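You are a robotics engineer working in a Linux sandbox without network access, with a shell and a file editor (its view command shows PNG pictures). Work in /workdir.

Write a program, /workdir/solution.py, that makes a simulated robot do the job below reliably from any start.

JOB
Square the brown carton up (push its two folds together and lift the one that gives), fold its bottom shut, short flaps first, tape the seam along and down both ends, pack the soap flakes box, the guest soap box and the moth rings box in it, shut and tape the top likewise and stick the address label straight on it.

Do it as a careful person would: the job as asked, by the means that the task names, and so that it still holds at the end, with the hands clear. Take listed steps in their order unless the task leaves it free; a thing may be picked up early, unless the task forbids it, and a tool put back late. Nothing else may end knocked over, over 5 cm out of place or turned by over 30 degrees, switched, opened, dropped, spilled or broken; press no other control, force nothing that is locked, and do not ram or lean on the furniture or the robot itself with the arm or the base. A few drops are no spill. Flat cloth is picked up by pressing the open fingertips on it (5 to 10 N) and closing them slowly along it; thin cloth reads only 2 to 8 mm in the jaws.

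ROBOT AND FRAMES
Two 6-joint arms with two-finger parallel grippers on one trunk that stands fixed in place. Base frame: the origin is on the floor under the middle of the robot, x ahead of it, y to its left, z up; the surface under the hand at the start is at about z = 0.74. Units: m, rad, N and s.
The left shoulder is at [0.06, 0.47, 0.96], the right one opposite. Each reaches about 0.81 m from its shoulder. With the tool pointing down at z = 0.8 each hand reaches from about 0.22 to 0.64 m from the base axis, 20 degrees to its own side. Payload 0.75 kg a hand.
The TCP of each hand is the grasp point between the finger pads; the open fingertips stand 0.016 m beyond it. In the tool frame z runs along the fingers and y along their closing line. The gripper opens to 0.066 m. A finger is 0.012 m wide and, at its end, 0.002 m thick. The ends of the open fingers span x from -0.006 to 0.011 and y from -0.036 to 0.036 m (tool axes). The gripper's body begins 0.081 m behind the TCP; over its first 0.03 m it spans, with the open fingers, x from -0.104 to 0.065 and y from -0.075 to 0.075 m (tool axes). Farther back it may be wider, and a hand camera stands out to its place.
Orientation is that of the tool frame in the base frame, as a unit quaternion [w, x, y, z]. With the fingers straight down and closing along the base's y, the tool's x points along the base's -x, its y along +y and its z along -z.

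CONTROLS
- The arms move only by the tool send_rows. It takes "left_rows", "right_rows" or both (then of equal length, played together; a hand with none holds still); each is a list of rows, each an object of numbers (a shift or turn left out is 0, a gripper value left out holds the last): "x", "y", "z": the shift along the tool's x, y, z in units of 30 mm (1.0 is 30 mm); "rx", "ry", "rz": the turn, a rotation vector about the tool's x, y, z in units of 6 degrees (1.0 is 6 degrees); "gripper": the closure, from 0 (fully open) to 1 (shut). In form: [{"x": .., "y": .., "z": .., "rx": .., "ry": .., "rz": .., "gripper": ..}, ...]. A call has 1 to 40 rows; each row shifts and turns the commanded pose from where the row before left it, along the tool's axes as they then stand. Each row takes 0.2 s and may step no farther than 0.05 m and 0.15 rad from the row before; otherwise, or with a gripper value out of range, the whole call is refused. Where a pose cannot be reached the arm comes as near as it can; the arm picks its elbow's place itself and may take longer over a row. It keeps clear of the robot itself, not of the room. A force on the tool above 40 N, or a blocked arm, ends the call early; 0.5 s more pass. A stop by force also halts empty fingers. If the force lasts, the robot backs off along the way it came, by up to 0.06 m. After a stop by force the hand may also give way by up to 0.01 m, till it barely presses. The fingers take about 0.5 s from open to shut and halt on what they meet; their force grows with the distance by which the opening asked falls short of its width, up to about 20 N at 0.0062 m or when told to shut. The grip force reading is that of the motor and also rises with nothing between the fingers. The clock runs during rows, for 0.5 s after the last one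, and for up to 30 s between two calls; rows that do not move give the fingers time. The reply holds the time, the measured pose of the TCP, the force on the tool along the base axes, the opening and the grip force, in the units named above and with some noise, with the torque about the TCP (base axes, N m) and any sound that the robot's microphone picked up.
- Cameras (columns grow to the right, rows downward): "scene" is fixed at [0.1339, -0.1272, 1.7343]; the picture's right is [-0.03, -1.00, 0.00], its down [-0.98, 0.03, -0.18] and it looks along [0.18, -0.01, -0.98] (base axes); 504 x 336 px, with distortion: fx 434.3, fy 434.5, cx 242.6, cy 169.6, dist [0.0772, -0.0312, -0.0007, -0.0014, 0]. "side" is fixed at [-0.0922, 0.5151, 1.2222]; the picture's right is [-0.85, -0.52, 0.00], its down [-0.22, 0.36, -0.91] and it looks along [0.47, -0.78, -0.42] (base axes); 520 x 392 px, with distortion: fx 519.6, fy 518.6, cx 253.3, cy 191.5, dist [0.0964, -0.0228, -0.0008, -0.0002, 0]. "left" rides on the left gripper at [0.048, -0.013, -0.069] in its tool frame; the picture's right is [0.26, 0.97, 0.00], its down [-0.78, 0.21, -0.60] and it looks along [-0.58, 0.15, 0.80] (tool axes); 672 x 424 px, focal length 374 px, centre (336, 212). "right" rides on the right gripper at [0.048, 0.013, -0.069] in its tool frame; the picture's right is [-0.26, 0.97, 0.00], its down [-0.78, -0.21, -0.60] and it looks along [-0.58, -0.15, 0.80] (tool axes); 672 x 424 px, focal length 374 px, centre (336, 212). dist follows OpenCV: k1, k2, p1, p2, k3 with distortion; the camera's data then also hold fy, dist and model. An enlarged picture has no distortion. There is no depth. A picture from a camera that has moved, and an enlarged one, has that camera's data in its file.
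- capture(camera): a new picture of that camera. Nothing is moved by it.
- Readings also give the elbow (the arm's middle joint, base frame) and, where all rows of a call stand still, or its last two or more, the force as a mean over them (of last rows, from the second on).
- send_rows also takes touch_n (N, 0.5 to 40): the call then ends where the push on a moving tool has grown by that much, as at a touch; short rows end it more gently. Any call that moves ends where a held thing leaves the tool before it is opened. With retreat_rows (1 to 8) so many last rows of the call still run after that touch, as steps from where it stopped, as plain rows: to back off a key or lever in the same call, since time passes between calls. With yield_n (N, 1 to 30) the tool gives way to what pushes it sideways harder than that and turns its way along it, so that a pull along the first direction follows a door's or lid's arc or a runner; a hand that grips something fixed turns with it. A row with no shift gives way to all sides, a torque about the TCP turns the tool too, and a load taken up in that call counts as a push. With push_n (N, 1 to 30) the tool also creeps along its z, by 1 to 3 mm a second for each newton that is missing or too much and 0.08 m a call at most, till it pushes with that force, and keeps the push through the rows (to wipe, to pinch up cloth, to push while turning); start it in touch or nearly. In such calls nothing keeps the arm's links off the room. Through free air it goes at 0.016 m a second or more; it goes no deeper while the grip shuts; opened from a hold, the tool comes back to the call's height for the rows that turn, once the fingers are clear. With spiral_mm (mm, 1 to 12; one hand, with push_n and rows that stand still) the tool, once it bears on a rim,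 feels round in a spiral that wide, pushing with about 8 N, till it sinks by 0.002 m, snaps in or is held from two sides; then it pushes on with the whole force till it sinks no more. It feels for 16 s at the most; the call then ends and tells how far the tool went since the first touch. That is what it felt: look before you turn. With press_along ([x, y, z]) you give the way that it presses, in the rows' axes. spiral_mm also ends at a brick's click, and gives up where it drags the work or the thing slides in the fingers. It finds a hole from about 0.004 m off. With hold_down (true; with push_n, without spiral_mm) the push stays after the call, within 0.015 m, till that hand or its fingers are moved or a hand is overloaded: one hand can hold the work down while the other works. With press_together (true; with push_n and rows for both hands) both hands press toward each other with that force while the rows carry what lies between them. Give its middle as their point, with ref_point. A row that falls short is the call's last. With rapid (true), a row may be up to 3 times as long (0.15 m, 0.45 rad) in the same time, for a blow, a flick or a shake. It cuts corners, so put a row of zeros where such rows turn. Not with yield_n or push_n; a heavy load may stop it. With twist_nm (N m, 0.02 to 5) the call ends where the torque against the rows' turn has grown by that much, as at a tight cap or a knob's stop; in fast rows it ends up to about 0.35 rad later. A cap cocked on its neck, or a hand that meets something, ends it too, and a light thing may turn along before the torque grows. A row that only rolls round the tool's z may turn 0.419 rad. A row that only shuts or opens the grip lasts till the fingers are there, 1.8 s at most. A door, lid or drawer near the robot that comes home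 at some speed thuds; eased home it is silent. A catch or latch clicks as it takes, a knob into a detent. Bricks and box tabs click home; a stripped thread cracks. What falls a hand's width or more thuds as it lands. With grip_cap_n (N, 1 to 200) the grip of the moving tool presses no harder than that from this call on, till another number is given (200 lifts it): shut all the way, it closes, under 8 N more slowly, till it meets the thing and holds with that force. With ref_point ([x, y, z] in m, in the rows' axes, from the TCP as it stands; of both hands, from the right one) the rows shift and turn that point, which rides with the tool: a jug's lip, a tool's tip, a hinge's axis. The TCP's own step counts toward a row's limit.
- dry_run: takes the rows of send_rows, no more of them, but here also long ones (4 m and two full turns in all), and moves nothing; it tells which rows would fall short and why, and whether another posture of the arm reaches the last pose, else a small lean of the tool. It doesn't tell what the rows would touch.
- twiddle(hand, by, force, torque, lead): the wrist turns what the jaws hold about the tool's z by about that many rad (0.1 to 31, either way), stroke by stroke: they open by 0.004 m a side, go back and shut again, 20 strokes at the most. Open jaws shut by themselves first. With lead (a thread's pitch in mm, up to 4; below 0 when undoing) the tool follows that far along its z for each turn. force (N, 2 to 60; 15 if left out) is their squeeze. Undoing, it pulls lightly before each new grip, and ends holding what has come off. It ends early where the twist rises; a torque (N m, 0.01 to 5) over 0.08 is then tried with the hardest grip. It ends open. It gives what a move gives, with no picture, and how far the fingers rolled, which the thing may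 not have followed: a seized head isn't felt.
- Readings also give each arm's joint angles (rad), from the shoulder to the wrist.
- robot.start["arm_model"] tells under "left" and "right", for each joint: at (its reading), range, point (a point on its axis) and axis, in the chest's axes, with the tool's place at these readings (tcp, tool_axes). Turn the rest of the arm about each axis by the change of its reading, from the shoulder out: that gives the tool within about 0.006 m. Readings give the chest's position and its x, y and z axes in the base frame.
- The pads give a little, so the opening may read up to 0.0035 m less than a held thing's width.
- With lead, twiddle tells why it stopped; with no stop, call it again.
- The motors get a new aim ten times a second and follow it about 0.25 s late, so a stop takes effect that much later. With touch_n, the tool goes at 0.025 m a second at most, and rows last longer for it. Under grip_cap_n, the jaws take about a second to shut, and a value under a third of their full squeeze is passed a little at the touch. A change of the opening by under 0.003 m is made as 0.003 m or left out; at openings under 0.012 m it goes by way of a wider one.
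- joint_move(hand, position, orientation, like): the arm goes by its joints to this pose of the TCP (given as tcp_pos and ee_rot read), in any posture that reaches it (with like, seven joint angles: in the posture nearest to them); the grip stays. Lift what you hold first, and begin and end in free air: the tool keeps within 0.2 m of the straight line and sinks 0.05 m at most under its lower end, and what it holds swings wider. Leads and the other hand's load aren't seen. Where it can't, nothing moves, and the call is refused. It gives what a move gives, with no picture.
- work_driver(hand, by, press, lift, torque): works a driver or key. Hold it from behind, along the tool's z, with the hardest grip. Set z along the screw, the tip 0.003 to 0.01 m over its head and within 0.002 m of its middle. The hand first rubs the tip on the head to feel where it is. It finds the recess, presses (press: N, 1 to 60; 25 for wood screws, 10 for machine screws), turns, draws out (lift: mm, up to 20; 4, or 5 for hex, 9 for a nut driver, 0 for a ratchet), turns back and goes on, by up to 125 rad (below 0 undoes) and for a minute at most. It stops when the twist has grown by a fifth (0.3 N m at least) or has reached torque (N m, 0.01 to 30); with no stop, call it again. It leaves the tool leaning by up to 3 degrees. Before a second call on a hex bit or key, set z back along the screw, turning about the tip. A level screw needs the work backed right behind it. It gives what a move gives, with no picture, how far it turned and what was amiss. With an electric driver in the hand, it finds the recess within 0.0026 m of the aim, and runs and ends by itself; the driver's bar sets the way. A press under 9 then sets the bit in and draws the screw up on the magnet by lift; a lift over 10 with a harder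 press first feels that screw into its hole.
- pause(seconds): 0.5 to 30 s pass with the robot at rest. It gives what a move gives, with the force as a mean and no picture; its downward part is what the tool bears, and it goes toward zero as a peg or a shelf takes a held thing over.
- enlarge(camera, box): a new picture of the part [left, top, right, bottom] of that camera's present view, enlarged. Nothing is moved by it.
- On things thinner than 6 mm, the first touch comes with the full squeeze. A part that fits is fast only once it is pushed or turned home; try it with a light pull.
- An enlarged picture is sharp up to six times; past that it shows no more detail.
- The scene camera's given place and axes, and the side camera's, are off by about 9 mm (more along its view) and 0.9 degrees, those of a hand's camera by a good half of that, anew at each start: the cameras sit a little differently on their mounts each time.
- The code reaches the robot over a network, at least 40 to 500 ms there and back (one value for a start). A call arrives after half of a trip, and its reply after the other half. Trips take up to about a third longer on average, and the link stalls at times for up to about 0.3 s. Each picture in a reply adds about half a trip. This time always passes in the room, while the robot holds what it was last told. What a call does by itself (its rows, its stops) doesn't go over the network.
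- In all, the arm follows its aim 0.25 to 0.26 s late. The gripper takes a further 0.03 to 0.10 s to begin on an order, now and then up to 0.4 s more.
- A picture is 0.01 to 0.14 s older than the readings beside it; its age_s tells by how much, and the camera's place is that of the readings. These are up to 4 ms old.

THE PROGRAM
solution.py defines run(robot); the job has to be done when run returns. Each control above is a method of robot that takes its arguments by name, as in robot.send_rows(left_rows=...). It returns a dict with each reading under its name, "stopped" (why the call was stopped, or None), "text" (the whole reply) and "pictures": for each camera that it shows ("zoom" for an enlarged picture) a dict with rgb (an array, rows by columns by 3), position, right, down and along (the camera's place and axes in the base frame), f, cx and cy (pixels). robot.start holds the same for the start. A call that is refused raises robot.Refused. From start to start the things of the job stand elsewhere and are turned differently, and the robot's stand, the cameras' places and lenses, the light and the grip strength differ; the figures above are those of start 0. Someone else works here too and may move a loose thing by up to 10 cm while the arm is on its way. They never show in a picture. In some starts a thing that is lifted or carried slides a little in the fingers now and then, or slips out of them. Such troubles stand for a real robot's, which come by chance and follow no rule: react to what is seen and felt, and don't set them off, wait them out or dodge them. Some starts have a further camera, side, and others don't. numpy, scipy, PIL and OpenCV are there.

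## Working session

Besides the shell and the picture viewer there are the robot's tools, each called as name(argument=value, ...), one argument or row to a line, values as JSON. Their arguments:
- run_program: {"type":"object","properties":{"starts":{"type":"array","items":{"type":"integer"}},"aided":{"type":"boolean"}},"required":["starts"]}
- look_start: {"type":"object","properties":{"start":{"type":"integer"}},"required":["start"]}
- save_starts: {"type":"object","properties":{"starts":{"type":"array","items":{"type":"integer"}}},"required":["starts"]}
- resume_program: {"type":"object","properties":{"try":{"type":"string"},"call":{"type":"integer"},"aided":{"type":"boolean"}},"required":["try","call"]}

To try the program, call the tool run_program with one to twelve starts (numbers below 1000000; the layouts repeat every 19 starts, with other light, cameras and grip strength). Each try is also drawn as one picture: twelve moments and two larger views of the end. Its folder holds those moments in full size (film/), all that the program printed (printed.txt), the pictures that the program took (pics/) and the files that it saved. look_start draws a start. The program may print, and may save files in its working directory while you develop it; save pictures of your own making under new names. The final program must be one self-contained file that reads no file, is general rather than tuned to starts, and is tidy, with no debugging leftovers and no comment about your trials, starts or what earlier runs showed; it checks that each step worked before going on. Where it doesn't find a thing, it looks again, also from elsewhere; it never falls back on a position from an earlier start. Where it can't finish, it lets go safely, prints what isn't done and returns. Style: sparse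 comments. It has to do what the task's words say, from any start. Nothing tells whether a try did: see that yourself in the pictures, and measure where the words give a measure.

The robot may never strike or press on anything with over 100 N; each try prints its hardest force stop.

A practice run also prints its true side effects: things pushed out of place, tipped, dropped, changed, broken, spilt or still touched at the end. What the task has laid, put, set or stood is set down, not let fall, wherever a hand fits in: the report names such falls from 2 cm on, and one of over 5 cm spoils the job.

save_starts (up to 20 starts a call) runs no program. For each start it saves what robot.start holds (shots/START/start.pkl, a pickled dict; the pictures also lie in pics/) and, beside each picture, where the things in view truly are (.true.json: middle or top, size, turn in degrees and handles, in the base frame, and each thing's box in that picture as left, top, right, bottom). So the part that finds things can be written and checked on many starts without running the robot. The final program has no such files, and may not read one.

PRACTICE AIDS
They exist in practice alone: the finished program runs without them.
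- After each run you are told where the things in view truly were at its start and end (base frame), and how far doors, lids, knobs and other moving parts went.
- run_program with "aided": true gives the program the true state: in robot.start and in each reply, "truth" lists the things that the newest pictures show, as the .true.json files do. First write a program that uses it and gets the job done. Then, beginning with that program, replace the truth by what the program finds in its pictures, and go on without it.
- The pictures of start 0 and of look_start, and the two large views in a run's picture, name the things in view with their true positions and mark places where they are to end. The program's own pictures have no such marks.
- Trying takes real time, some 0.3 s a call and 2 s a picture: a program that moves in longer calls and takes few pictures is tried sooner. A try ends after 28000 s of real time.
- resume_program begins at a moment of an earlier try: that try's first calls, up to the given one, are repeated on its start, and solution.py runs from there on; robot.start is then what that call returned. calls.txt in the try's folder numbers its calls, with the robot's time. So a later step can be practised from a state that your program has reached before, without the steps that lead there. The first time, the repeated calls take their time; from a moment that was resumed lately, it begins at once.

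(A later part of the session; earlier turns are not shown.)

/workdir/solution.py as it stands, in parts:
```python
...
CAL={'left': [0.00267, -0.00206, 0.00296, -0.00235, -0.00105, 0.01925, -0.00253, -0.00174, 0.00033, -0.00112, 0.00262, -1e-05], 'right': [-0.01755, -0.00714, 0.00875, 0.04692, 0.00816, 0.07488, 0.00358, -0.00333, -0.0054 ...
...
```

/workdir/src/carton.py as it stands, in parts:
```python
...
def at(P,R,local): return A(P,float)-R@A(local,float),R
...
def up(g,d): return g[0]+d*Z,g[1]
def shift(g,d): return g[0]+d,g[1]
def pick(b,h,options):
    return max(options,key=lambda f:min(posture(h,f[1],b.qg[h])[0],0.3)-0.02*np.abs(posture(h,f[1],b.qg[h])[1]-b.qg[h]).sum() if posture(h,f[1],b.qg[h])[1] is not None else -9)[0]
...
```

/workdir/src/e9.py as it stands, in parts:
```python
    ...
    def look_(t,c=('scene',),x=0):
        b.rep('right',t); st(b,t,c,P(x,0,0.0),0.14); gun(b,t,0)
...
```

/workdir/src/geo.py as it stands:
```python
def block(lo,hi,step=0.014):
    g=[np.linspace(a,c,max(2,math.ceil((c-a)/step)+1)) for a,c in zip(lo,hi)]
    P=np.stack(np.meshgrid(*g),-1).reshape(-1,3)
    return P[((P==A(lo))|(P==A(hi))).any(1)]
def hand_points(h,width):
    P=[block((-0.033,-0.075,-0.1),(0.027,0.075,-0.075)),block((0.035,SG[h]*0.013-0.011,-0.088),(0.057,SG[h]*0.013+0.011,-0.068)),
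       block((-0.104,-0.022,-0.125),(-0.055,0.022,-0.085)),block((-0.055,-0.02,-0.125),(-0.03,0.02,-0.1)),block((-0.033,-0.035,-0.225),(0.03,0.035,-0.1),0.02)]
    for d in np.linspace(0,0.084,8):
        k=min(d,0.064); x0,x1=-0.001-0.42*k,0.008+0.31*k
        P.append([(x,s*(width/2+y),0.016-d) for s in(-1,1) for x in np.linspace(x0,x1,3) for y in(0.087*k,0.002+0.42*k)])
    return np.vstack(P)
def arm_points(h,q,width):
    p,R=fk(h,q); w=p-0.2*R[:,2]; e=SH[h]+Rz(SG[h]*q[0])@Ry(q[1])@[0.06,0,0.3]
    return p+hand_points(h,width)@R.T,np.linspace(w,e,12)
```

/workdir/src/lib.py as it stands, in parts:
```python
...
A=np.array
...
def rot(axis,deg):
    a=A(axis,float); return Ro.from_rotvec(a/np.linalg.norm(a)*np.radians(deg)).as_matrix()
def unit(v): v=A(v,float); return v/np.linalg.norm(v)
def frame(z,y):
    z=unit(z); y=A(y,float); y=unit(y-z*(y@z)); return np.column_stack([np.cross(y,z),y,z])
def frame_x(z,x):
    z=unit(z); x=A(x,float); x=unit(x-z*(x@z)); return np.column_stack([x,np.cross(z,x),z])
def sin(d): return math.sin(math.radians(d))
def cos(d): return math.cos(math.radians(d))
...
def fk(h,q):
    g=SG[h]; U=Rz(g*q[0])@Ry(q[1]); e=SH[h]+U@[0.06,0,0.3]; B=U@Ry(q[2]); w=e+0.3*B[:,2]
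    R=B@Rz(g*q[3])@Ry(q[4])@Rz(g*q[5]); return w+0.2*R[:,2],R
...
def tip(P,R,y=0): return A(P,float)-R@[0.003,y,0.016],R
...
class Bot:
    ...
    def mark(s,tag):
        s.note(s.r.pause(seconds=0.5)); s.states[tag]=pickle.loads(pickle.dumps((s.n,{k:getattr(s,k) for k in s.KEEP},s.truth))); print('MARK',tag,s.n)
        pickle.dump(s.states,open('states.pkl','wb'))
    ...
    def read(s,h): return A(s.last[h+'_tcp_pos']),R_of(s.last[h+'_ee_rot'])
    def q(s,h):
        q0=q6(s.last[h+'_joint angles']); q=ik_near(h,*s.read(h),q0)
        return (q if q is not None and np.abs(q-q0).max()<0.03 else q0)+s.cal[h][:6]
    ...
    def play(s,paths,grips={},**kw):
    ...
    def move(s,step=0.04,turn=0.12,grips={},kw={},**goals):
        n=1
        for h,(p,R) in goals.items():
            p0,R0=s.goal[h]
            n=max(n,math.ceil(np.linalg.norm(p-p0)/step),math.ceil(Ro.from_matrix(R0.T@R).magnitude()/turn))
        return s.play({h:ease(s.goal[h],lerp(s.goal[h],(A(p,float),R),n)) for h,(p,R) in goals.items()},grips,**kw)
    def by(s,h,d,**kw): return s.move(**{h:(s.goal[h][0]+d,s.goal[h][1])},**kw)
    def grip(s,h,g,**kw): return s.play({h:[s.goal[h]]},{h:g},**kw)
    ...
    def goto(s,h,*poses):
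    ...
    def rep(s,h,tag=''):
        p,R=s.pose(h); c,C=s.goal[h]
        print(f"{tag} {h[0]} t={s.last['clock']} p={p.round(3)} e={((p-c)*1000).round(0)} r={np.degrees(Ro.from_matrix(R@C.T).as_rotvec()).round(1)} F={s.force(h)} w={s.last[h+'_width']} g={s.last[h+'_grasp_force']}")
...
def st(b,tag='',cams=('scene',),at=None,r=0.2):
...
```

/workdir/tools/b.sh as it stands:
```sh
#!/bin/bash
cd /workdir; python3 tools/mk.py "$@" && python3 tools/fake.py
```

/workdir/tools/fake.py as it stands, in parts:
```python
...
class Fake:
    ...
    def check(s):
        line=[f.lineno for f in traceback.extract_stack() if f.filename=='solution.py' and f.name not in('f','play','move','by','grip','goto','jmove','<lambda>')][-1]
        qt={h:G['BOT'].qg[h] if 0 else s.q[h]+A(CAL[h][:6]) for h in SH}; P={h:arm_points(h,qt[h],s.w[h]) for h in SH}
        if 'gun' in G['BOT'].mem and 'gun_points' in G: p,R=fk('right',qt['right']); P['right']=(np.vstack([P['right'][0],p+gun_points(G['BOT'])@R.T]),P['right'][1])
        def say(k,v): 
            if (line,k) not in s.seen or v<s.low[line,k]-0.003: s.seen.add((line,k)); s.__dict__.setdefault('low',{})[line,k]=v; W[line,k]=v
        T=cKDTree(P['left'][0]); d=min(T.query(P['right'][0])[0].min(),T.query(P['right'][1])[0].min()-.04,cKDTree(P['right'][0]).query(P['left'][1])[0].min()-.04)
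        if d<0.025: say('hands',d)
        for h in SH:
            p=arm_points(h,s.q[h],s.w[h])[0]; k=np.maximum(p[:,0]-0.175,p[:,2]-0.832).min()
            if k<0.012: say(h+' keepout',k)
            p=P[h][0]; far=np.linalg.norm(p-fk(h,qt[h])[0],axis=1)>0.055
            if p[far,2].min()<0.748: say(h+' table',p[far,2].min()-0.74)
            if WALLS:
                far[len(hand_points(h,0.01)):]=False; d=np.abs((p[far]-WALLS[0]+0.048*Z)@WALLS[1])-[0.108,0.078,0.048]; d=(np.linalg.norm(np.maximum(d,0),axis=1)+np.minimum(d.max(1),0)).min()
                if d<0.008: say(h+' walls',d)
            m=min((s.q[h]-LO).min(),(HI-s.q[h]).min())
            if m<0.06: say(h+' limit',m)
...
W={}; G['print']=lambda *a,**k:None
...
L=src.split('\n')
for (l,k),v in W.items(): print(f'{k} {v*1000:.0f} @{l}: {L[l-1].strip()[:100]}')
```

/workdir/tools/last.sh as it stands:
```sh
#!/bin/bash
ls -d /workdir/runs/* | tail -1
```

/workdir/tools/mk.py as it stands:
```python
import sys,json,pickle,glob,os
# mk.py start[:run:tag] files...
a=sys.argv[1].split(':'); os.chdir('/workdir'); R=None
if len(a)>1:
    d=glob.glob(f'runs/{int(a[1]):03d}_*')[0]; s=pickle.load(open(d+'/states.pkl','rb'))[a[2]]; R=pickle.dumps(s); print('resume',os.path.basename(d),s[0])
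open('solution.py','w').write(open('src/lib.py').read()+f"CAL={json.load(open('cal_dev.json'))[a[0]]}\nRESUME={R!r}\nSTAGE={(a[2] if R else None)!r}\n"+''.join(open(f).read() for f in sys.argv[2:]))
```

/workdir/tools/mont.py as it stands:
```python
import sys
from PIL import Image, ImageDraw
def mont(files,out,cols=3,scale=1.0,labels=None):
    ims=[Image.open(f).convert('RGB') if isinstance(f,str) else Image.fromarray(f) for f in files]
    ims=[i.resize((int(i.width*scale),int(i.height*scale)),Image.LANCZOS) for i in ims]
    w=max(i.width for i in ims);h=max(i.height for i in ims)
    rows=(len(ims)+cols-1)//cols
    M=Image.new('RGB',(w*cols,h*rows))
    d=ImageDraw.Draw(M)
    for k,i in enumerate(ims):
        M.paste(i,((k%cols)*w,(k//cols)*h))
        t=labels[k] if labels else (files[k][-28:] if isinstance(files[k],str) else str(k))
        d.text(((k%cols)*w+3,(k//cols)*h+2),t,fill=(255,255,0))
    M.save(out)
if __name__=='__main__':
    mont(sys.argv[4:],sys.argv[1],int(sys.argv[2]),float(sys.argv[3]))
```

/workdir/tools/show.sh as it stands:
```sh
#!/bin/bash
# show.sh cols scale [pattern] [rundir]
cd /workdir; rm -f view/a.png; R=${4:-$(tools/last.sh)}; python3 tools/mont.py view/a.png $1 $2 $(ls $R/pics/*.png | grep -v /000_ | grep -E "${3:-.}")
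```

View /workdir/view/a.png

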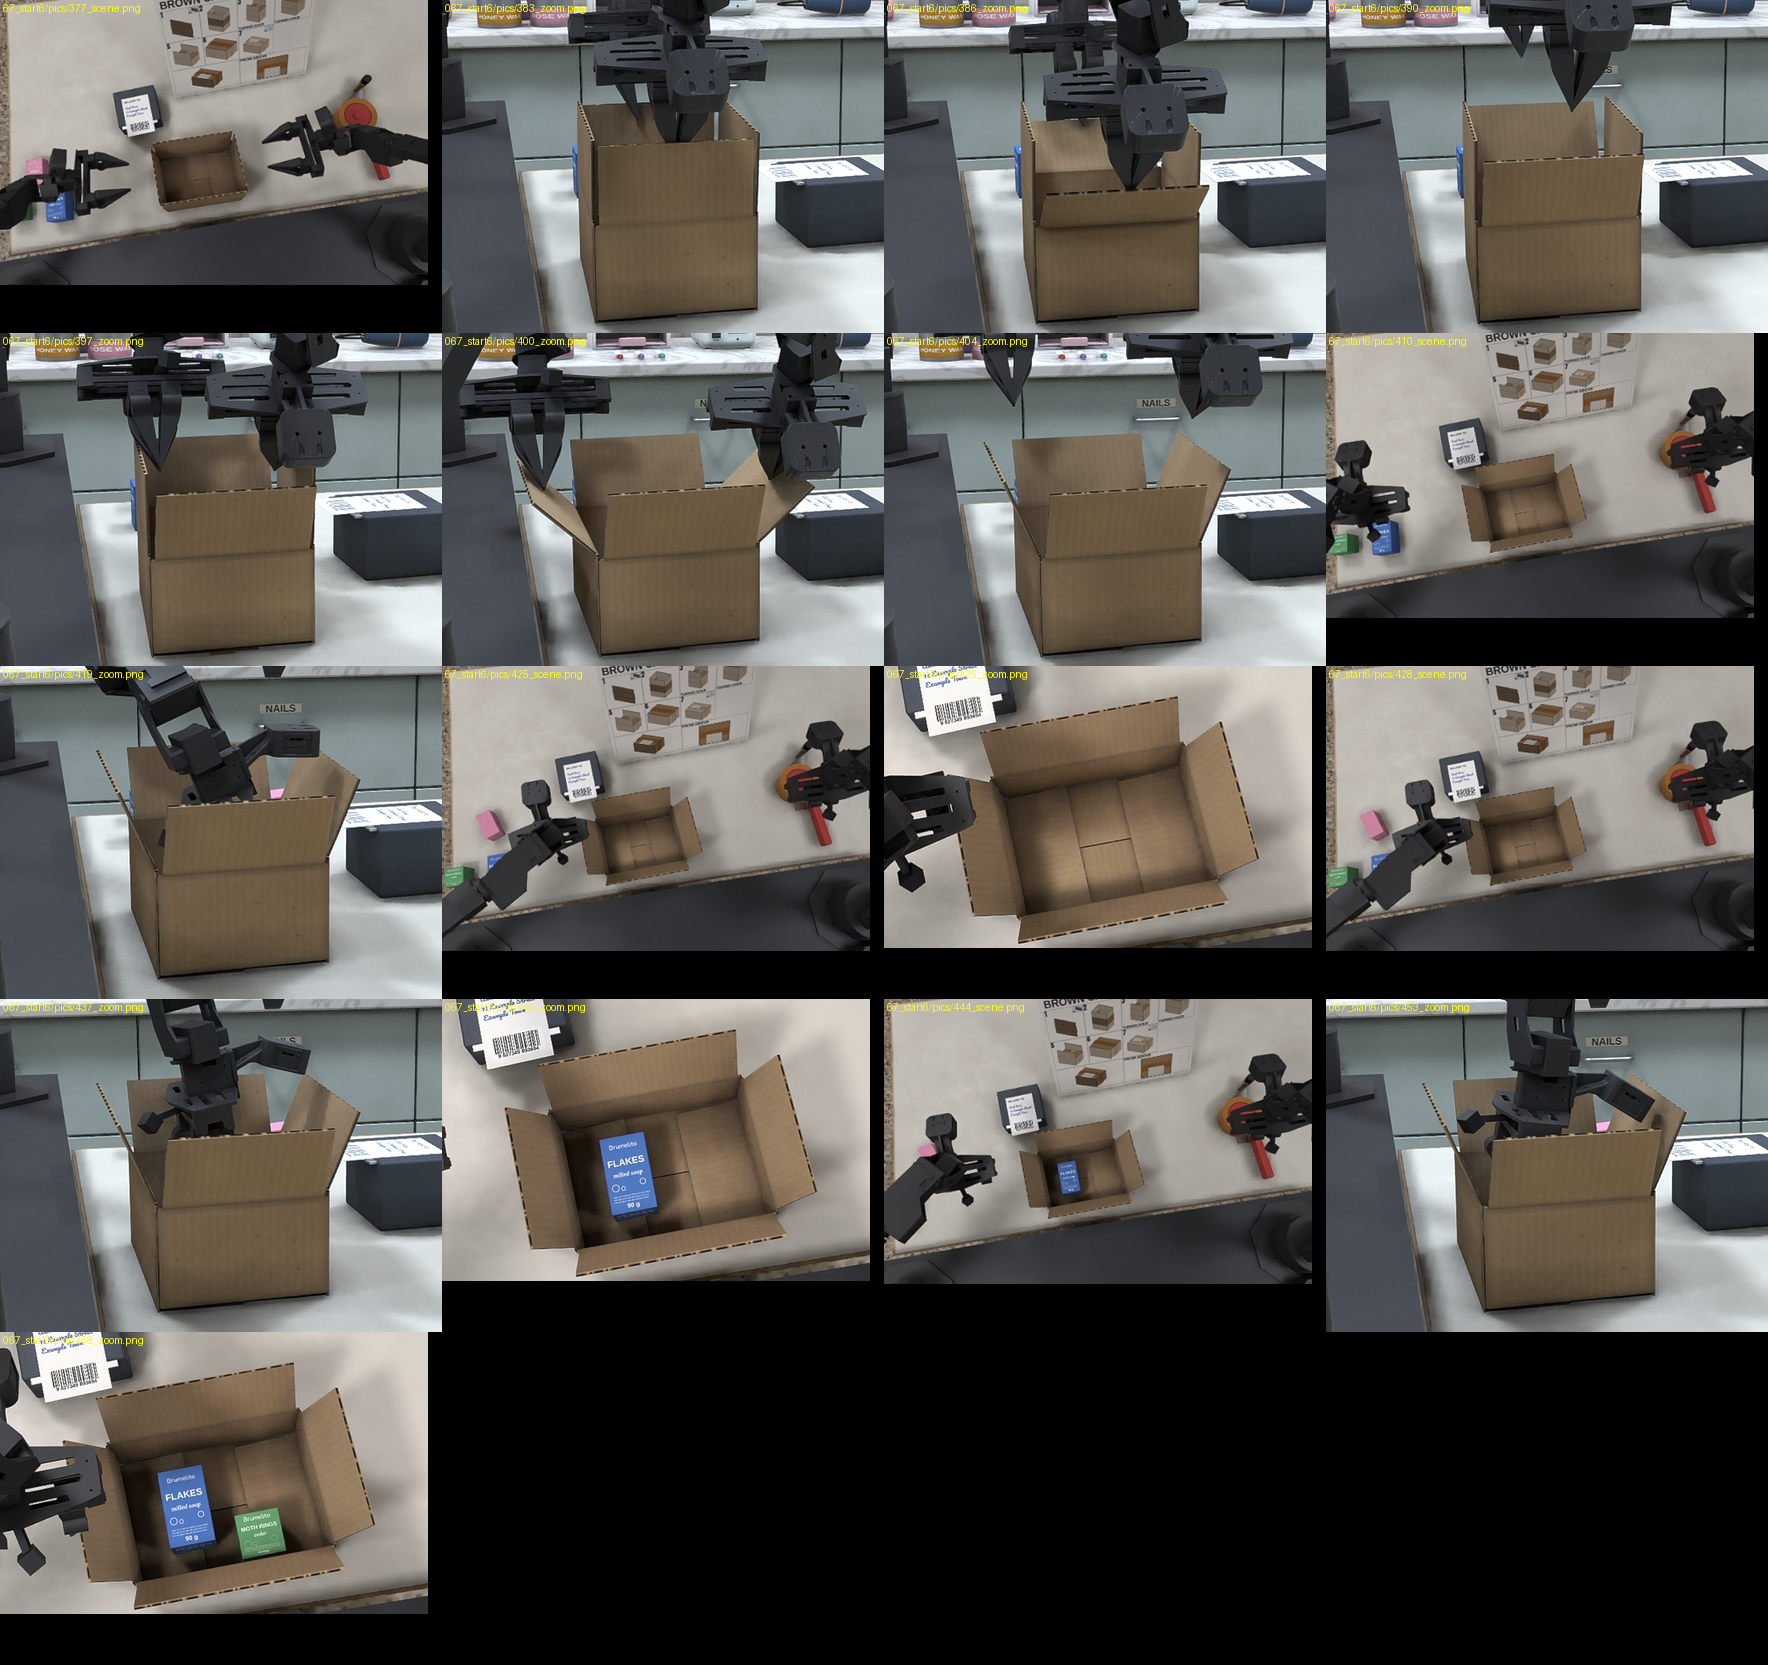

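```bash
cd /workdir && awk '/^--- 35[2-6] /,/^--- 357 /' runs/067_start6/texts.txt | grep -E "^---|left_tcp|left_wi|left_wr|left_gr|heard|stop|left_ee" | cut -c1-150 | head -50; python3 tools/mont.py view/a.png 3 1.0 runs/067_start6/film/0[5-7]*.png; cat runs/067_start6/pics/410_scene.true.json 2>/dev/null | head -c 600
```

```text
--- 352 send_rows
left_tcp_pos: [0.4008, 0.4727, 0.9786]
left_ee_rot: [0.186, 0.007, 0.983, 0.0]
left_wrist_force: [-0.4, -0.5, 4.1]
left_width: 0.0
left_grasp_force: 10.6
--- 353 send_rows
left_tcp_pos: [0.4027, 0.4743, 0.8209]
left_ee_rot: [0.192, 0.008, 0.981, -0.001]
left_wrist_force: [0.7, 0.0, 3.3]
left_width: 0.0658
left_grasp_force: 0.2
--- 354 send_rows
left_tcp_pos: [0.4108, 0.4737, 0.7973]
left_ee_rot: [0.216, 0.002, 0.976, 0.002]
left_wrist_force: [-13.0, 0.8, 36.5]
left_width: 0.0655
left_grasp_force: 0.0
--- 355 send_rows
left_tcp_pos: [0.4019, 0.474, 0.7805]
left_ee_rot: [0.191, 0.005, 0.982, 0.002]
left_wrist_force: [-3.1, 0.4, 1.6]
left_width: 0.0
left_grasp_force: 3.9
--- 356 send_rows
left_tcp_pos: [0.4001, 0.4734, 0.9696]
left_ee_rot: [0.19, 0.005, 0.982, 0.002]
left_wrist_force: [0.1, -1.0, -4.8]
left_width: 0.0
left_grasp_force: 4.6
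--- 357 send_rows
```

```bash
cd /workdir
cat > src/e12.py <<'E'
def close_top(b,O,Q,look_):
    WALLS[:]=O,Q; ex,ey=Q[:,0],Q[:,1]; ip=np.interp; lin=lambda a,c,n: np.linspace(a,c,n+1)[1:]
    def F(u,a,r,off,t):
        half,dz=(0.1065,-0.0035) if abs(u@ex)>0.5 else (0.0765,0); d=0.0017+off
        return O+t+u*(half-r*sin(a)+d*cos(a))+Z*(dz+r*cos(a)+d*sin(a))
    def straddle(u,lean,t,s):
        R=frame(-Z*cos(lean)-u*sin(lean),s*u)
        return lambda a,off=0: at(F(u,a,0.066*cos(lean)-0.0055,off,t),R,[0.0035,-s*0.034,0.016])
    Ls=pick(b,'left',[(f,[f(-26,0.03),f(90)]) for f in(straddle(-ex,42,0.02*ey,s) for s in(1,-1))])
    def Ra(a,off=0,dx=0,lean=12): lean=max(lean,8-a); return at(F(ex,a,0.055,off,0.02*ey-dx*ex),frame(-Z*cos(lean)-ex*sin(lean),-ex),[0.0035,-0.033,0.016])
    b.goto('left',up(Ls(-26,0.025),0.07),Ls(-26),Ls(90)); b.goto('right',up(Ra(-26,0.018),0.07),Ra(-26),Ra(90),Ra(90,0,0.02,0))
    b.grip('right',0); b.move(left=Ls(-26,0.018),right=Ra(-26,0.015),grips={'left':0,'right':0},step=0.025); look_('at')
    As=lin(-38,40,10); b.play({'left':[Ls(a) for a in As],'right':[Ra(a) for a in As]}); look_('half')
    b.play({'left':[Ls(a) for a in lin(40,97,8)],'right':[Ra(a) for a in lin(40,92,8)]}); look_('rb'); b.rep('left'); b.rep('right')
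    b.move(right=Ra(92,0,0.0185),step=0.005); b.move(right=Ra(98,0,0.022,0),step=0.005,turn=0.05); look_('span'); b.rep('right')
    b.move(left=shift(b.goal['left'],-0.03*ex+0.02*Z),step=0.01); b.rep('right'); look_('spanned')
    def pinch(s):
        def f(a,lead=0,back=0):
            R=frame(ex,s*(ey*cos(a+lead)-Z*sin(a+lead))); return tip(F(-ey,a,0.058,-0.0017,-(0.083+back)*ex),R)
        return f
    Ln=pick(b,'left',[(f,[f(-23,0,0.06),f(-23),f(40),f(72,14)]) for f in map(pinch,(1,-1))])
    b.move(left=shift(b.goal['left'],-0.05*ex+0.06*Z)); b.goto('left',Ln(-23,0,0.07),Ln(-23),Ln(40),Ln(72,14)); b.move(left=Ln(-23),step=0.02,grips={'left':0.2})
    b.grip('left',1,grip_cap_n=200); look_('pinched'); b.rep('left')
    for As in(lin(-23,12,7),lin(12,48,8),lin(48,72,5)):
        b.play({'left':[Ln(a,min(a+23,14)) for a in As]}); look_(f'l{As[-1]}'); b.rep('left')
    b.play({'left':[Ln(a) for a in lin(72,42,4)]}); b.grip('left',0.6); b.move(left=Ln(42,0,0.06),step=0.02); look_('let go')
    b.mark('one')
    Lt=pick(b,'left',[(f,[f(35,0.03),f(90)]) for f in(straddle(-ey,33,-0.01*ex,s) for s in(1,-1))])
    def push(x): R=frame_x(unit(-Z*0.77-ex*0.61-ey*0.18),x); return lambda a,off=0: tip(F(ey,a,0.057,off+0.003,0.0*ex),R)
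    b.by('left',-0.05*ey+0.05*Z); b.goto('left',shift(Lt(35,0.04),-0.14*ex+0.03*Z),Lt(35,0.04),Lt(90)); b.move(left=Lt(25,0.03),grips={'left':0}); b.move(left=Lt(28,0.004),step=0.012)
    b.play({'left':[Lt(a) for a in lin(28,98,11)]}); look_('straddle2'); b.rep('left'); O=O-0.004*ey
    b.by('right',0.02*Z,step=0.01); b.move(right=Ra(90,0.1,-0.05,30),grips={'right':1}); look_('out')
    Rf=pick(b,'right',[(f,[shift(f(-23,0.03),0.1*ex+0.05*Z),f(-23),f(90)]) for f in map(push,(Z,-Z))])
    b.goto('right',shift(Rf(-23,0.03),0.12*ex+0.08*Z),Rf(-23),Rf(90)); b.move(right=shift(Rf(-23,0.025),0.05*Z)); b.move(right=Rf(-23,0.018),step=0.02)
    for As in(lin(-38,20,9),lin(20,96,12)):
        b.play({'right':[Rf(a) for a in As]}); look_(f'far{As[-1]}'); b.rep('right')
    b.move(left=Lt(50,0.03),right=up(Rf(65),0.06),step=0.012); look_('closed')
def run(robot):
    b=Bot(robot,CAL); look_=lambda t: st(b,t,('side',),A([0.32,0.02,0.86]),0.16)
    close_top(b,A([0.3157,0.0223,0.838]),rot(Z,-88),look_); b.mark('closed')
E
tools/b.sh 6:67:packed src/carton.py src/e12.py
```

```text
resume 067_start6 400
fake ok
hands 15 @324: b.move(right=Ra(92,0,0.0185),step=0.005); b.move(right=Ra(98,0,0.022,0),step=0.005,turn=0.05); look_
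hands 17 @325: b.move(left=shift(b.goal['left'],-0.03*ex+0.02*Z),step=0.01); b.rep('right'); look_('spanned')
left keepout -7 @331: b.move(left=shift(b.goal['left'],-0.05*ex+0.06*Z)); b.goto('left',Ln(-23,0,0.07),Ln(-23),Ln(40),Ln(7
left keepout -1 @332: b.grip('left',1,grip_cap_n=200); look_('pinched'); b.rep('left')
left keepout -2 @334: b.play({'left':[Ln(a,min(a+23,14)) for a in As]}); look_(f'l{As[-1]}'); b.rep('left')
left keepout 8 @335: b.play({'left':[Ln(a) for a in lin(72,42,4)]}); b.grip('left',0.6); b.move(left=Ln(42,0,0.06),step=0
left keepout -2 @339: b.by('left',-0.05*ey+0.05*Z); b.goto('left',shift(Lt(35,0.04),-0.14*ex+0.03*Z),Lt(35,0.04),Lt(90)); 
hands 5 @340: b.play({'left':[Lt(a) for a in lin(28,98,11)]}); look_('straddle2'); b.rep('left'); O=O-0.004*ey
left keepout -1 @340: b.play({'left':[Lt(a) for a in lin(28,98,11)]}); look_('straddle2'); b.rep('left'); O=O-0.004*ey
hands 11 @341: b.by('right',0.02*Z,step=0.01); b.move(right=Ra(90,0.1,-0.05,30),grips={'right':1}); look_('out')
left keepout -1 @341: b.by('right',0.02*Z,step=0.01); b.move(right=Ra(90,0.1,-0.05,30),grips={'right':1}); look_('out')
left keepout -1 @343: b.goto('right',shift(Rf(-23,0.03),0.12*ex+0.08*Z),Rf(-23),Rf(90)); b.move(right=shift(Rf(-23,0.025),
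left keepout -1 @345: b.play({'right':[Rf(a) for a in As]}); look_(f'far{As[-1]}'); b.rep('right')
left keepout 7 @346: b.move(left=Lt(50,0.03),right=up(Rf(65),0.06),step=0.012); look_('closed')
```

```bash
cd /workdir && python3 - <<'E'
s=open('src/e12.py').read()
s=s.replace("""    def straddle(u,lean,t,s):
        R=frame(-Z*cos(lean)-u*sin(lean),s*u)""","""    def straddle(u,lean,t,s,tilt=0):
        R=frame((-Z*cos(lean)-u*sin(lean))*cos(tilt)+ex*sin(tilt),s*(u*cos(lean)-Z*sin(lean)))""")
s=s.replace("0.02*ey,s)","0.032*ey,s)").replace("0.02*ey-dx*ex","0.032*ey-dx*ex").replace("straddle(-ey,33,-0.01*ex,s)","straddle(-ey,26,-0.01*ex,s,25)")
s=s.replace("R=frame(ex,s*(ey*cos(a+lead)-Z*sin(a+lead))); return tip(F(-ey,a,0.058,-0.0017,-(0.083+back)*ex),R)","c=a+lead; R=frame(ex*cos(15)-(Z*cos(c)+ey*sin(c))*sin(15),s*(ey*cos(c)-Z*sin(c))); return tip(F(-ey,a,0.056,-0.0017,-(0.083+back)*ex),R)")
open('src/e12.py','w').write(s)
E
tools/b.sh 6:67:packed src/carton.py src/e12.py
```

```text
resume 067_start6 400
fake ok
hands 15 @324: b.move(right=Ra(92,0,0.0185),step=0.005); b.move(right=Ra(98,0,0.022,0),step=0.005,turn=0.05); look_
hands 17 @325: b.move(left=shift(b.goal['left'],-0.03*ex+0.02*Z),step=0.01); b.rep('right'); look_('spanned')
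hands 6 @340: b.play({'left':[Lt(a) for a in lin(28,98,11)]}); look_('straddle2'); b.rep('left'); O=O-0.004*ey
left keepout 5 @340: b.play({'left':[Lt(a) for a in lin(28,98,11)]}); look_('straddle2'); b.rep('left'); O=O-0.004*ey
hands 6 @341: b.by('right',0.02*Z,step=0.01); b.move(right=Ra(90,0.1,-0.05,30),grips={'right':1}); look_('out')
left keepout 5 @341: b.by('right',0.02*Z,step=0.01); b.move(right=Ra(90,0.1,-0.05,30),grips={'right':1}); look_('out')
left keepout 5 @343: b.goto('right',shift(Rf(-23,0.03),0.12*ex+0.08*Z),Rf(-23),Rf(90)); b.move(right=shift(Rf(-23,0.025),
left keepout 5 @345: b.play({'right':[Rf(a) for a in As]}); look_(f'far{As[-1]}'); b.rep('right')
left keepout 9 @346: b.move(left=Lt(50,0.03),right=up(Rf(65),0.06),step=0.012); look_('closed')
```

```bash
cd /workdir && python3 - <<'E'
s=open('tools/fake.py').read()
s=s.replace("def say(k,v): ","loc=lambda h,p,q=qt: ((p-fk(h,q[h])[0])@fk(h,q[h])[1]*1000).round(0)\n        def say(k,v,info=''): ")
s=s.replace("W[line,k]=v","W[line,k]=v,info")
s=s.replace("if d<0.025: say('hands',d)","if d<0.025: dd,ii=T.query(P['right'][0]); j=dd.argmin(); say('hands',d,f\"L{loc('left',P['left'][0][ii[j]])} R{loc('right',P['right'][0][j])}\")")
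s=s.replace("if k<0.012: say(h+' keepout',k)","if k<0.012: say(h+' keepout',k,str(loc(h,p[np.maximum(p[:,0]-0.175,p[:,2]-0.832).argmin()],s.q)))")
s=s.replace("for (l,k),v in W.items(): print(f'{k} {v*1000:.0f} @{l}: {L[l-1].strip()[:100]}')","for (l,k),(v,i) in W.items(): print(f'{k} {v*1000:.0f} {i} @{l}: {L[l-1].strip()[:70]}')")
open('tools/fake.py','w').write(s)
E
tools/b.sh 6:67:packed src/carton.py src/e12.py
```

```text
resume 067_start6 400
fake ok
hands 15 L[ 27. -75. -75.] R[ 27.  75. -88.] @324: b.move(right=Ra(92,0,0.0185),step=0.005); b.move(right=Ra(98,0,0.022,0
hands 17 L[ 27. -60. -44.] R[ 27.  75. -75.] @325: b.move(left=shift(b.goal['left'],-0.03*ex+0.02*Z),step=0.01); b.rep('r
hands 6 L[  1. -55. -32.] R[ 57.  24. -68.] @340: b.play({'left':[Lt(a) for a in lin(28,98,11)]}); look_('straddle2'); b
left keepout 5 [-33.  75. -75.] @340: b.play({'left':[Lt(a) for a in lin(28,98,11)]}); look_('straddle2'); b
hands 6 L[ 27. -75. -75.] R[ 57.  24. -68.] @341: b.by('right',0.02*Z,step=0.01); b.move(right=Ra(90,0.1,-0.05,30),grips
left keepout 5 [-33.  75. -75.] @341: b.by('right',0.02*Z,step=0.01); b.move(right=Ra(90,0.1,-0.05,30),grips
left keepout 5 [-33.  75. -75.] @343: b.goto('right',shift(Rf(-23,0.03),0.12*ex+0.08*Z),Rf(-23),Rf(90)); b.m
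left keepout 5 [-33.  75. -75.] @345: b.play({'right':[Rf(a) for a in As]}); look_(f'far{As[-1]}'); b.rep('r
left keepout 9 [-26.  60. -44.] @346: b.move(left=Lt(50,0.03),right=up(Rf(65),0.06),step=0.012); look_('clos
```

```bash
cd /workdir && sed -i 's/straddle(-ey,26,-0.01\*ex,s,25)/straddle(-ey,25,-0.05*ex,s,12)/; s/off+0.003,0.0\*ex)/off+0.003,-0.04*ex)/' src/e12.py && tools/b.sh 6:67:packed src/carton.py src/e12.py
```

```text
resume 067_start6 400
fake ok
hands 15 L[ 27. -75. -75.] R[ 27.  75. -88.] @324: b.move(right=Ra(92,0,0.0185),step=0.005); b.move(right=Ra(98,0,0.022,0
hands 17 L[ 27. -60. -44.] R[ 27.  75. -75.] @325: b.move(left=shift(b.goal['left'],-0.03*ex+0.02*Z),step=0.01); b.rep('r
hands 10 L[-26.  60. -44.] R[ 57.  24. -88.] @340: b.play({'left':[Lt(a) for a in lin(28,98,11)]}); look_('straddle2'); b
left keepout 9 [ 27. -60. -44.] @340: b.play({'left':[Lt(a) for a in lin(28,98,11)]}); look_('straddle2'); b
hands 8 L[-33.  75. -75.] R[ 57.  24. -68.] @341: b.by('right',0.02*Z,step=0.01); b.move(right=Ra(90,0.1,-0.05,30),grips
left keepout 7 [  0. -60. -44.] @341: b.by('right',0.02*Z,step=0.01); b.move(right=Ra(90,0.1,-0.05,30),grips
left keepout 7 [  0. -60. -44.] @343: b.goto('right',shift(Rf(-23,0.03),0.12*ex+0.08*Z),Rf(-23),Rf(90)); b.m
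left keepout 7 [  0. -60. -44.] @345: b.play({'right':[Rf(a) for a in As]}); look_(f'far{As[-1]}'); b.rep('r
right walls -1  @345: b.play({'right':[Rf(a) for a in As]}); look_(f'far{As[-1]}'); b.rep('r
```

```bash
cd /workdir && python3 - <<'E'
s=open('src/e12.py').read()
s=s.replace("straddle(-ey,25,-0.05*ex,s,12) for s in(1,-1))","straddle(-ey,22,-0.05*ex,s,22) for s in(1,-1)) if f(90)[1][:,0]@ex>0")
s=s.replace("straddle(-ex,42,0.032*ey,s) for s in(1,-1))","straddle(-ex,48,0.032*ey,s) for s in(1,-1)) if f(90)[1][:,0]@ey>0")
open('src/e12.py','w').write(s)
E
tools/b.sh 6:67:packed src/carton.py src/e12.py
```

```text
resume 067_start6 400
fake ok
hands 25 L[ 4. 35. 16.] R[ 3. 40.  4.] @324: b.move(right=Ra(92,0,0.0185),step=0.005); b.move(right=Ra(98,0,0.022,0
left keepout 1 [-104.   22.  -85.] @331: b.move(left=shift(b.goal['left'],-0.05*ex+0.06*Z)); b.goto('left',Ln(-
hands 21 L[ 19. -50. -20.] R[ 57.  24. -78.] @340: b.play({'left':[Lt(a) for a in lin(28,98,11)]}); look_('straddle2'); b
left keepout 8 [-28.  62. -56.] @340: b.play({'left':[Lt(a) for a in lin(28,98,11)]}); look_('straddle2'); b
left keepout 8 [-28.  62. -56.] @341: b.by('right',0.02*Z,step=0.01); b.move(right=Ra(90,0.1,-0.05,30),grips
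left keepout 8 [-28.  62. -56.] @343: b.goto('right',shift(Rf(-23,0.03),0.12*ex+0.08*Z),Rf(-23),Rf(90)); b.m
left keepout 8 [-28.  62. -56.] @345: b.play({'right':[Rf(a) for a in As]}); look_(f'far{As[-1]}'); b.rep('r
right walls -1  @345: b.play({'right':[Rf(a) for a in As]}); look_(f'far{As[-1]}'); b.rep('r
```

```bash
cd /workdir && sed -i "s/b.move(left=shift(b.goal\['left'\],-0.05\*ex+0.06\*Z)); b.goto('left',Ln(-23,0,0.07),Ln(-23),Ln(40),Ln(72,14));/b.move(left=shift(b.goal['left'],-0.05*ex+0.1*Z)); b.goto('left',up(Ln(-23,0,0.07),0.06),Ln(-23),Ln(40),Ln(72,14)); b.move(left=Ln(-23,0,0.06));/" src/e12.py && tools/b.sh 6:67:packed src/carton.py src/e12.py | head -4
```

```text
resume 067_start6 400
fake ok
hands 25 L[ 4. 35. 16.] R[ 3. 40.  4.] @324: b.move(right=Ra(92,0,0.0185),step=0.005); b.move(right=Ra(98,0,0.022,0
hands 21 L[ 19. -50. -20.] R[ 57.  24. -78.] @340: b.play({'left':[Lt(a) for a in lin(28,98,11)]}); look_('straddle2'); b
```

resume_program(
  try="067_start6",
  call=400,
  aided=true,
)

```text
start 6: the program ran to its end; ended at 693 s after 66 calls; force stops 0; side effects: none; picture: runs/068_start6/film.png
truly, at the start (base frame, m): brown carton middle [0.375, -0.055, 0.742], turned -94.0 degrees; soap flakes box middle [0.381, 0.119, 0.77], turned -148.0 degrees; brown carton inside top [0.333, -0.052, 0.818], turned -94.0 degrees; guest soap box middle [0.365, 0.24, 0.76], turned 172.0 degrees; moth rings box middle [0.243, 0.165, 0.771], turned -102.0 degrees; address label middle [0.513, 0.165, 0.815], turned -86.0 degrees; brown carton left wall middle [0.377, -0.025, 0.748], turned to 2.0 degrees (shut 90.0, open 0.0); brown carton left bottom flap middle [0.295, -0.02, 0.748], turned to 0.0 degrees (shut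 90.0, open 0.0); brown carton front bottom flap middle [0.289, -0.05, 0.742], turned to 0.0 degrees (shut 90.0, open 0.0); brown carton back wall middle [0.366, -0.205, 0.751], turned to 178.0 degrees (shut 90.0, open 0.0); brown carton left top flap middle [0.46, -0.031, 0.748], turned to 0.0 degrees (shut 90.0, open 0.0); brown carton back bottom flap middle [0.279, -0.199, 0.751], turned to 0.0 degrees (shut 90.0, open 0.0); brown carton front top flap middle [0.462, -0.061, 0.742], turned to 0.0 degrees (shut 90.0, open 0.0); brown carton right wall middle [0.364, -0.235, 0.744], turned to 2.0 degrees (shut 90.0, open 0.0); brown carton back top flap middle [0.452, -0.211, 0.751], turned to 0.0 degrees (shut 90.0, open 0.0); brown carton right bottom flap middle [0.281, -0.229, 0.744], turned to -0.0 degrees (shut 90.0, open 0.0)
truly, at the end (base frame, m): brown carton middle [0.378, -0.078, 0.79], turned -127.0 degrees; soap flakes box middle [0.337, -0.003, 0.777], turned -126.0 degrees; brown carton inside top [0.316, -0.032, 0.748], turned -127.0 degrees; guest soap box middle [0.438, 0.439, 0.762], turned 34.0 degrees; moth rings box middle [0.256, -0.037, 0.778], turned -127.0 degrees; address label middle [0.513, 0.165, 0.815], turned -86.0 degrees; brown carton back top flap middle [0.242, 0.016, 0.875], turned to -16.8 degrees (shut 90.0, open 0.0); brown carton left top flap middle [0.387, 0.064, 0.869], turned to -23.8 degrees (shut 90.0, open 0.0); brown carton back wall middle [0.251, 0.01, 0.79], turned to 92.6 degrees (shut 90.0, open 0.0); brown carton front top flap middle [0.374, -0.075, 0.876], turned to 6.8 degrees (shut 90.0, open 0.0); brown carton left wall middle [0.379, 0.051, 0.79], turned to 87.4 degrees (shut 90.0, open 0.0); brown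 carton left bottom flap middle [0.357, 0.02, 0.745], turned to 89.7 degrees (shut 90.0, open 0.0); brown carton back bottom flap middle [0.282, -0.014, 0.742], turned to 90.0 degrees (shut 90.0, open 0.0); brown carton right top flap middle [0.241, -0.133, 0.868], turned to -26.0 degrees (shut 90.0, open 0.0); brown carton front bottom flap middle [0.347, -0.055, 0.742], turned to 90.0 degrees (shut 90.0, open 0.0); brown carton right wall middle [0.25, -0.119, 0.79], turned to 87.4 degrees (shut 90.0, open 0.0)
truly, parts that move: brown carton left wall turns from 90 (shut) to 0 (open) degrees: 2 at the start, 2 to 87.5 on the way, 87.4 at the end; brown carton left bottom flap turns from 90 (shut) to 0 (open) degrees: 0 at the start, 0 to 89.9 on the way, 89.7 at the end; brown carton front bottom flap turns from 90 (shut) to 0 (open) degrees: 0 at the start, 0 to 90.2 on the way, 90 at the end; brown carton back wall turns from 90 (shut) to 0 (open) degrees: 178 at the start, 92.5 to 178 on the way, 92.6 at the end; brown carton left top flap turns from 90 (shut) to 0 (open) degrees: 0 at the start, -54.3 to 3.2 on the way, -23.8 at the end; brown carton back bottom flap turns from 90 (shut) to 0 (open) degrees: 0 at the start, 0 to 90.2 on the way, 90 at the end; brown carton front top flap turns from 90 (shut) to 0 (open) degrees: 0 at the start, -47.1 to 31.4 on the way, 6.8 at the end; brown carton right wall turns from 90 (shut) to 0 (open) degrees: 2 at the start, 2 to 87.5 on the way, 87.4 at the end
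0. -0.  3.] r=[ 0.1 -0.2  0.2] F=[ -7.4 -14.6   0.2] w=0.0658 g=0.2
 r t=628.5 p=[0.351 0.027 0.847] e=[-0.  0.  3.] r=[ 0.2 -0.2  0.2] F=[ -5.9 -12.4  -0.6] w=0.0658 g=0.0
spanned | C [0.391, -0.022, 0.79] -92.0 90 | in [0.314, -0.019, 0.748] -92.0 | BB=90.1 BT=-22.9 FB=90.1 FT=-22.4 LB=89.8 LT=-20.0 RB=89.8 RW=87.4
pinched | C [0.391, -0.022, 0.79] -92.0 90 | in [0.314, -0.019, 0.748] -92.0 | BB=90.1 BT=-22.9 FB=90.1 FT=-22.4 LB=89.8 LT=-20.0 RB=89.8 RW=87.4
 l t=640.2 p=[0.214 0.117 0.892] e=[ 0. -1.  1.] r=[-0.2  0.   0.3] F=[-2.3  3.8  3.3] w=0.0 g=25.2
l12.0 | C [0.397, -0.028, 0.79] -94.0 90 | in [0.32, -0.022, 0.748] -94.0 | BB=90.1 BT=-22.9 FB=90.1 FT=-22.4 LB=89.8 LT=-19.9 RB=89.8 RW=87.4
 l t=644.2 p=[0.248 0.119 0.897] e=[ 0. -0.  3.] r=[ 0.1 -0.5 -0.2] F=[-4.   1.7  3.3] w=0.0 g=25.0
l48.0 | C [0.41, -0.043, 0.79] -100.0 90 | in [0.335, -0.029, 0.748] -100.0 | BB=90.1 BT=-22.9 FB=90.1 FT=-22.4 LB=89.8 LT=-20.9 RB=89.8 RW=87.4
 l t=647.8 p=[0.28  0.121 0.878] e=[2. 0. 2.] r=[-0.  -0.7 -0.3] F=[-3.3  1.3  3.2] w=0.0 g=25.4
l72.0 | C [0.41, -0.043, 0.79] -100.0 90 | in [0.335, -0.029, 0.748] -100.0 | BB=90.1 BT=-22.9 FB=90.1 FT=-22.4 LB=89.8 LT=-20.9 RB=89.8 RW=87.4
 l t=650.8 p=[0.291 0.121 0.858] e=[1. 0. 3.] r=[-0.2 -0.7 -0.3] F=[-3.8  2.   4.4] w=0.0 g=25.2
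let go | C [0.409, -0.043, 0.79] -100.0 90 | in [0.333, -0.03, 0.748] -100.0 | BB=90.1 BT=-22.9 FB=90.1 FT=-22.4 LB=89.8 LT=-20.6 RB=89.8 RW=87.4
MARK one 442
straddle2 | C [0.433, -0.061, 0.79] -110.0 90 | in [0.36, -0.036, 0.748] -110.0 | BB=90.1 BT=-16.8 FB=90.1 FT=-22.4 LB=89.7 LT=-20.6 RB=89.8 RW=87.4
 l t=669.7 p=[0.257 0.079 0.833] e=[ 1. -0.  1.] r=[-0.3 -0.   0.1] F=[ 0.1 -1.3  3. ] w=0.066 g=0.1
out | C [0.433, -0.061, 0.79] -110.0 90 | in [0.36, -0.036, 0.748] -110.0 | BB=90.1 BT=-16.8 FB=90.1 FT=-22.4 LB=89.7 LT=-20.6 RT=-26.0 RW=87.4
far20.0 | C [0.405, -0.075, 0.79] -119.0 90 | in [0.338, -0.038, 0.748] -119.0 | BB=90.0 BT=-13.9 FB=90.0 FT=-7.3 LB=89.7 LT=-23.8 RB=89.7 RW=87.4
 r t=683.8 p=[0.381 0.05  0.904] e=[ 5. -2.  0.] r=[ 0.1 -0.8  0.2] F=[10.4  8.1  0.6] w=0.0 g=24.5
far96.0 | C [0.396, -0.08, 0.79] -122.0 90 | in [0.331, -0.039, 0.748] -122.0 | BB=90.0 BT=-12.9 FB=90.0 FT=31.4 LB=89.7 LT=-23.8 RB=89.7 RW=87.4
 r t=688.2 p=[0.343 0.05  0.861] e=[ 9. -1. 14.] r=[ 1.1 -1.9  0.3] F=[ 6.3  0.2 12.7] w=0.0 g=24.8
closed | C [0.378, -0.078, 0.79] -127.0 90 | in [0.316, -0.032, 0.748] -127.0 | BB=90.0 BT=-16.8 FB=90.0 FT=6.8 LB=89.7 LT=-23.8 RT=-26.0 RW=87.4
MARK closed 466
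```

```bash
cd /workdir && cut -c1-170 $(tools/last.sh)/printed.txt | head -24; tools/show.sh 5 0.8 "zoom"
```

```text
at | C [0.391, -0.008, 0.79] -90.0 90 | in None None | BB=90.1 BT=-22.9 FB=90.1 FT=-22.4 LB=89.8 LT=-26.8 RB=89.8 RT=-33.3 RW=87.4
half | C [0.391, -0.015, 0.79] -91.0 90 | in [0.314, -0.013, 0.748] -91.0 | BT=-22.9 FB=90.1 FT=-22.4 LB=89.8 LT=-20.8 RB=89.8 RT=-26.1 RW=87.4
rb | C [0.391, -0.022, 0.79] -92.0 90 | in [0.314, -0.019, 0.748] -92.0 | BB=90.1 BT=-22.9 FB=90.1 FT=-22.4 LB=89.8 LT=-20.0 RB=89.8 RW=87.4
 l t=621.6 p=[0.341 0.124 0.819] e=[ 0. -1.  2.] r=[-0.2 -0.6 -0. ] F=[-4.6  3.2  3.9] w=0.0658 g=0.1
 r t=621.6 p=[0.352 0.002 0.858] e=[0. 1. 2.] r=[ 0.2 -0.4 -0. ] F=[1.7 1.7 2.6] w=0.0658 g=0.1
span | C [0.391, -0.022, 0.79] -92.0 90 | in [0.314, -0.019, 0.748] -92.0 | BB=90.1 BT=-22.9 FB=90.1 FT=-22.4 LB=89.8 LT=-20.0 RB=89.8 RW=87.4
 r t=626.7 p=[0.351 0.027 0.847] e=[-0. -0.  3.] r=[ 0.1 -0.2  0.2] F=[ -7.4 -14.6   0.2] w=0.0658 g=0.2
 r t=628.5 p=[0.351 0.027 0.847] e=[-0.  0.  3.] r=[ 0.2 -0.2  0.2] F=[ -5.9 -12.4  -0.6] w=0.0658 g=0.0
spanned | C [0.391, -0.022, 0.79] -92.0 90 | in [0.314, -0.019, 0.748] -92.0 | BB=90.1 BT=-22.9 FB=90.1 FT=-22.4 LB=89.8 LT=-20.0 RB=89.8 RW=87.4
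pinched | C [0.391, -0.022, 0.79] -92.0 90 | in [0.314, -0.019, 0.748] -92.0 | BB=90.1 BT=-22.9 FB=90.1 FT=-22.4 LB=89.8 LT=-20.0 RB=89.8 RW=87.4
 l t=640.2 p=[0.214 0.117 0.892] e=[ 0. -1.  1.] r=[-0.2  0.   0.3] F=[-2.3  3.8  3.3] w=0.0 g=25.2
l12.0 | C [0.397, -0.028, 0.79] -94.0 90 | in [0.32, -0.022, 0.748] -94.0 | BB=90.1 BT=-22.9 FB=90.1 FT=-22.4 LB=89.8 LT=-19.9 RB=89.8 RW=87.4
 l t=644.2 p=[0.248 0.119 0.897] e=[ 0. -0.  3.] r=[ 0.1 -0.5 -0.2] F=[-4.   1.7  3.3] w=0.0 g=25.0
l48.0 | C [0.41, -0.043, 0.79] -100.0 90 | in [0.335, -0.029, 0.748] -100.0 | BB=90.1 BT=-22.9 FB=90.1 FT=-22.4 LB=89.8 LT=-20.9 RB=89.8 RW=87.4
 l t=647.8 p=[0.28  0.121 0.878] e=[2. 0. 2.] r=[-0.  -0.7 -0.3] F=[-3.3  1.3  3.2] w=0.0 g=25.4
l72.0 | C [0.41, -0.043, 0.79] -100.0 90 | in [0.335, -0.029, 0.748] -100.0 | BB=90.1 BT=-22.9 FB=90.1 FT=-22.4 LB=89.8 LT=-20.9 RB=89.8 RW=87.4
 l t=650.8 p=[0.291 0.121 0.858] e=[1. 0. 3.] r=[-0.2 -0.7 -0.3] F=[-3.8  2.   4.4] w=0.0 g=25.2
let go | C [0.409, -0.043, 0.79] -100.0 90 | in [0.333, -0.03, 0.748] -100.0 | BB=90.1 BT=-22.9 FB=90.1 FT=-22.4 LB=89.8 LT=-20.6 RB=89.8 RW=87.4
MARK one 442
straddle2 | C [0.433, -0.061, 0.79] -110.0 90 | in [0.36, -0.036, 0.748] -110.0 | BB=90.1 BT=-16.8 FB=90.1 FT=-22.4 LB=89.7 LT=-20.6 RB=89.8 RW=87.4
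 l t=669.7 p=[0.257 0.079 0.833] e=[ 1. -0.  1.] r=[-0.3 -0.   0.1] F=[ 0.1 -1.3  3. ] w=0.066 g=0.1
out | C [0.433, -0.061, 0.79] -110.0 90 | in [0.36, -0.036, 0.748] -110.0 | BB=90.1 BT=-16.8 FB=90.1 FT=-22.4 LB=89.7 LT=-20.6 RT=-26.0 RW=87.4
far20.0 | C [0.405, -0.075, 0.79] -119.0 90 | in [0.338, -0.038, 0.748] -119.0 | BB=90.0 BT=-13.9 FB=90.0 FT=-7.3 LB=89.7 LT=-23.8 RB=89.7 RW=87.4
 r t=683.8 p=[0.381 0.05  0.904] e=[ 5. -2.  0.] r=[ 0.1 -0.8  0.2] F=[10.4  8.1  0.6] w=0.0 g=24.5
```

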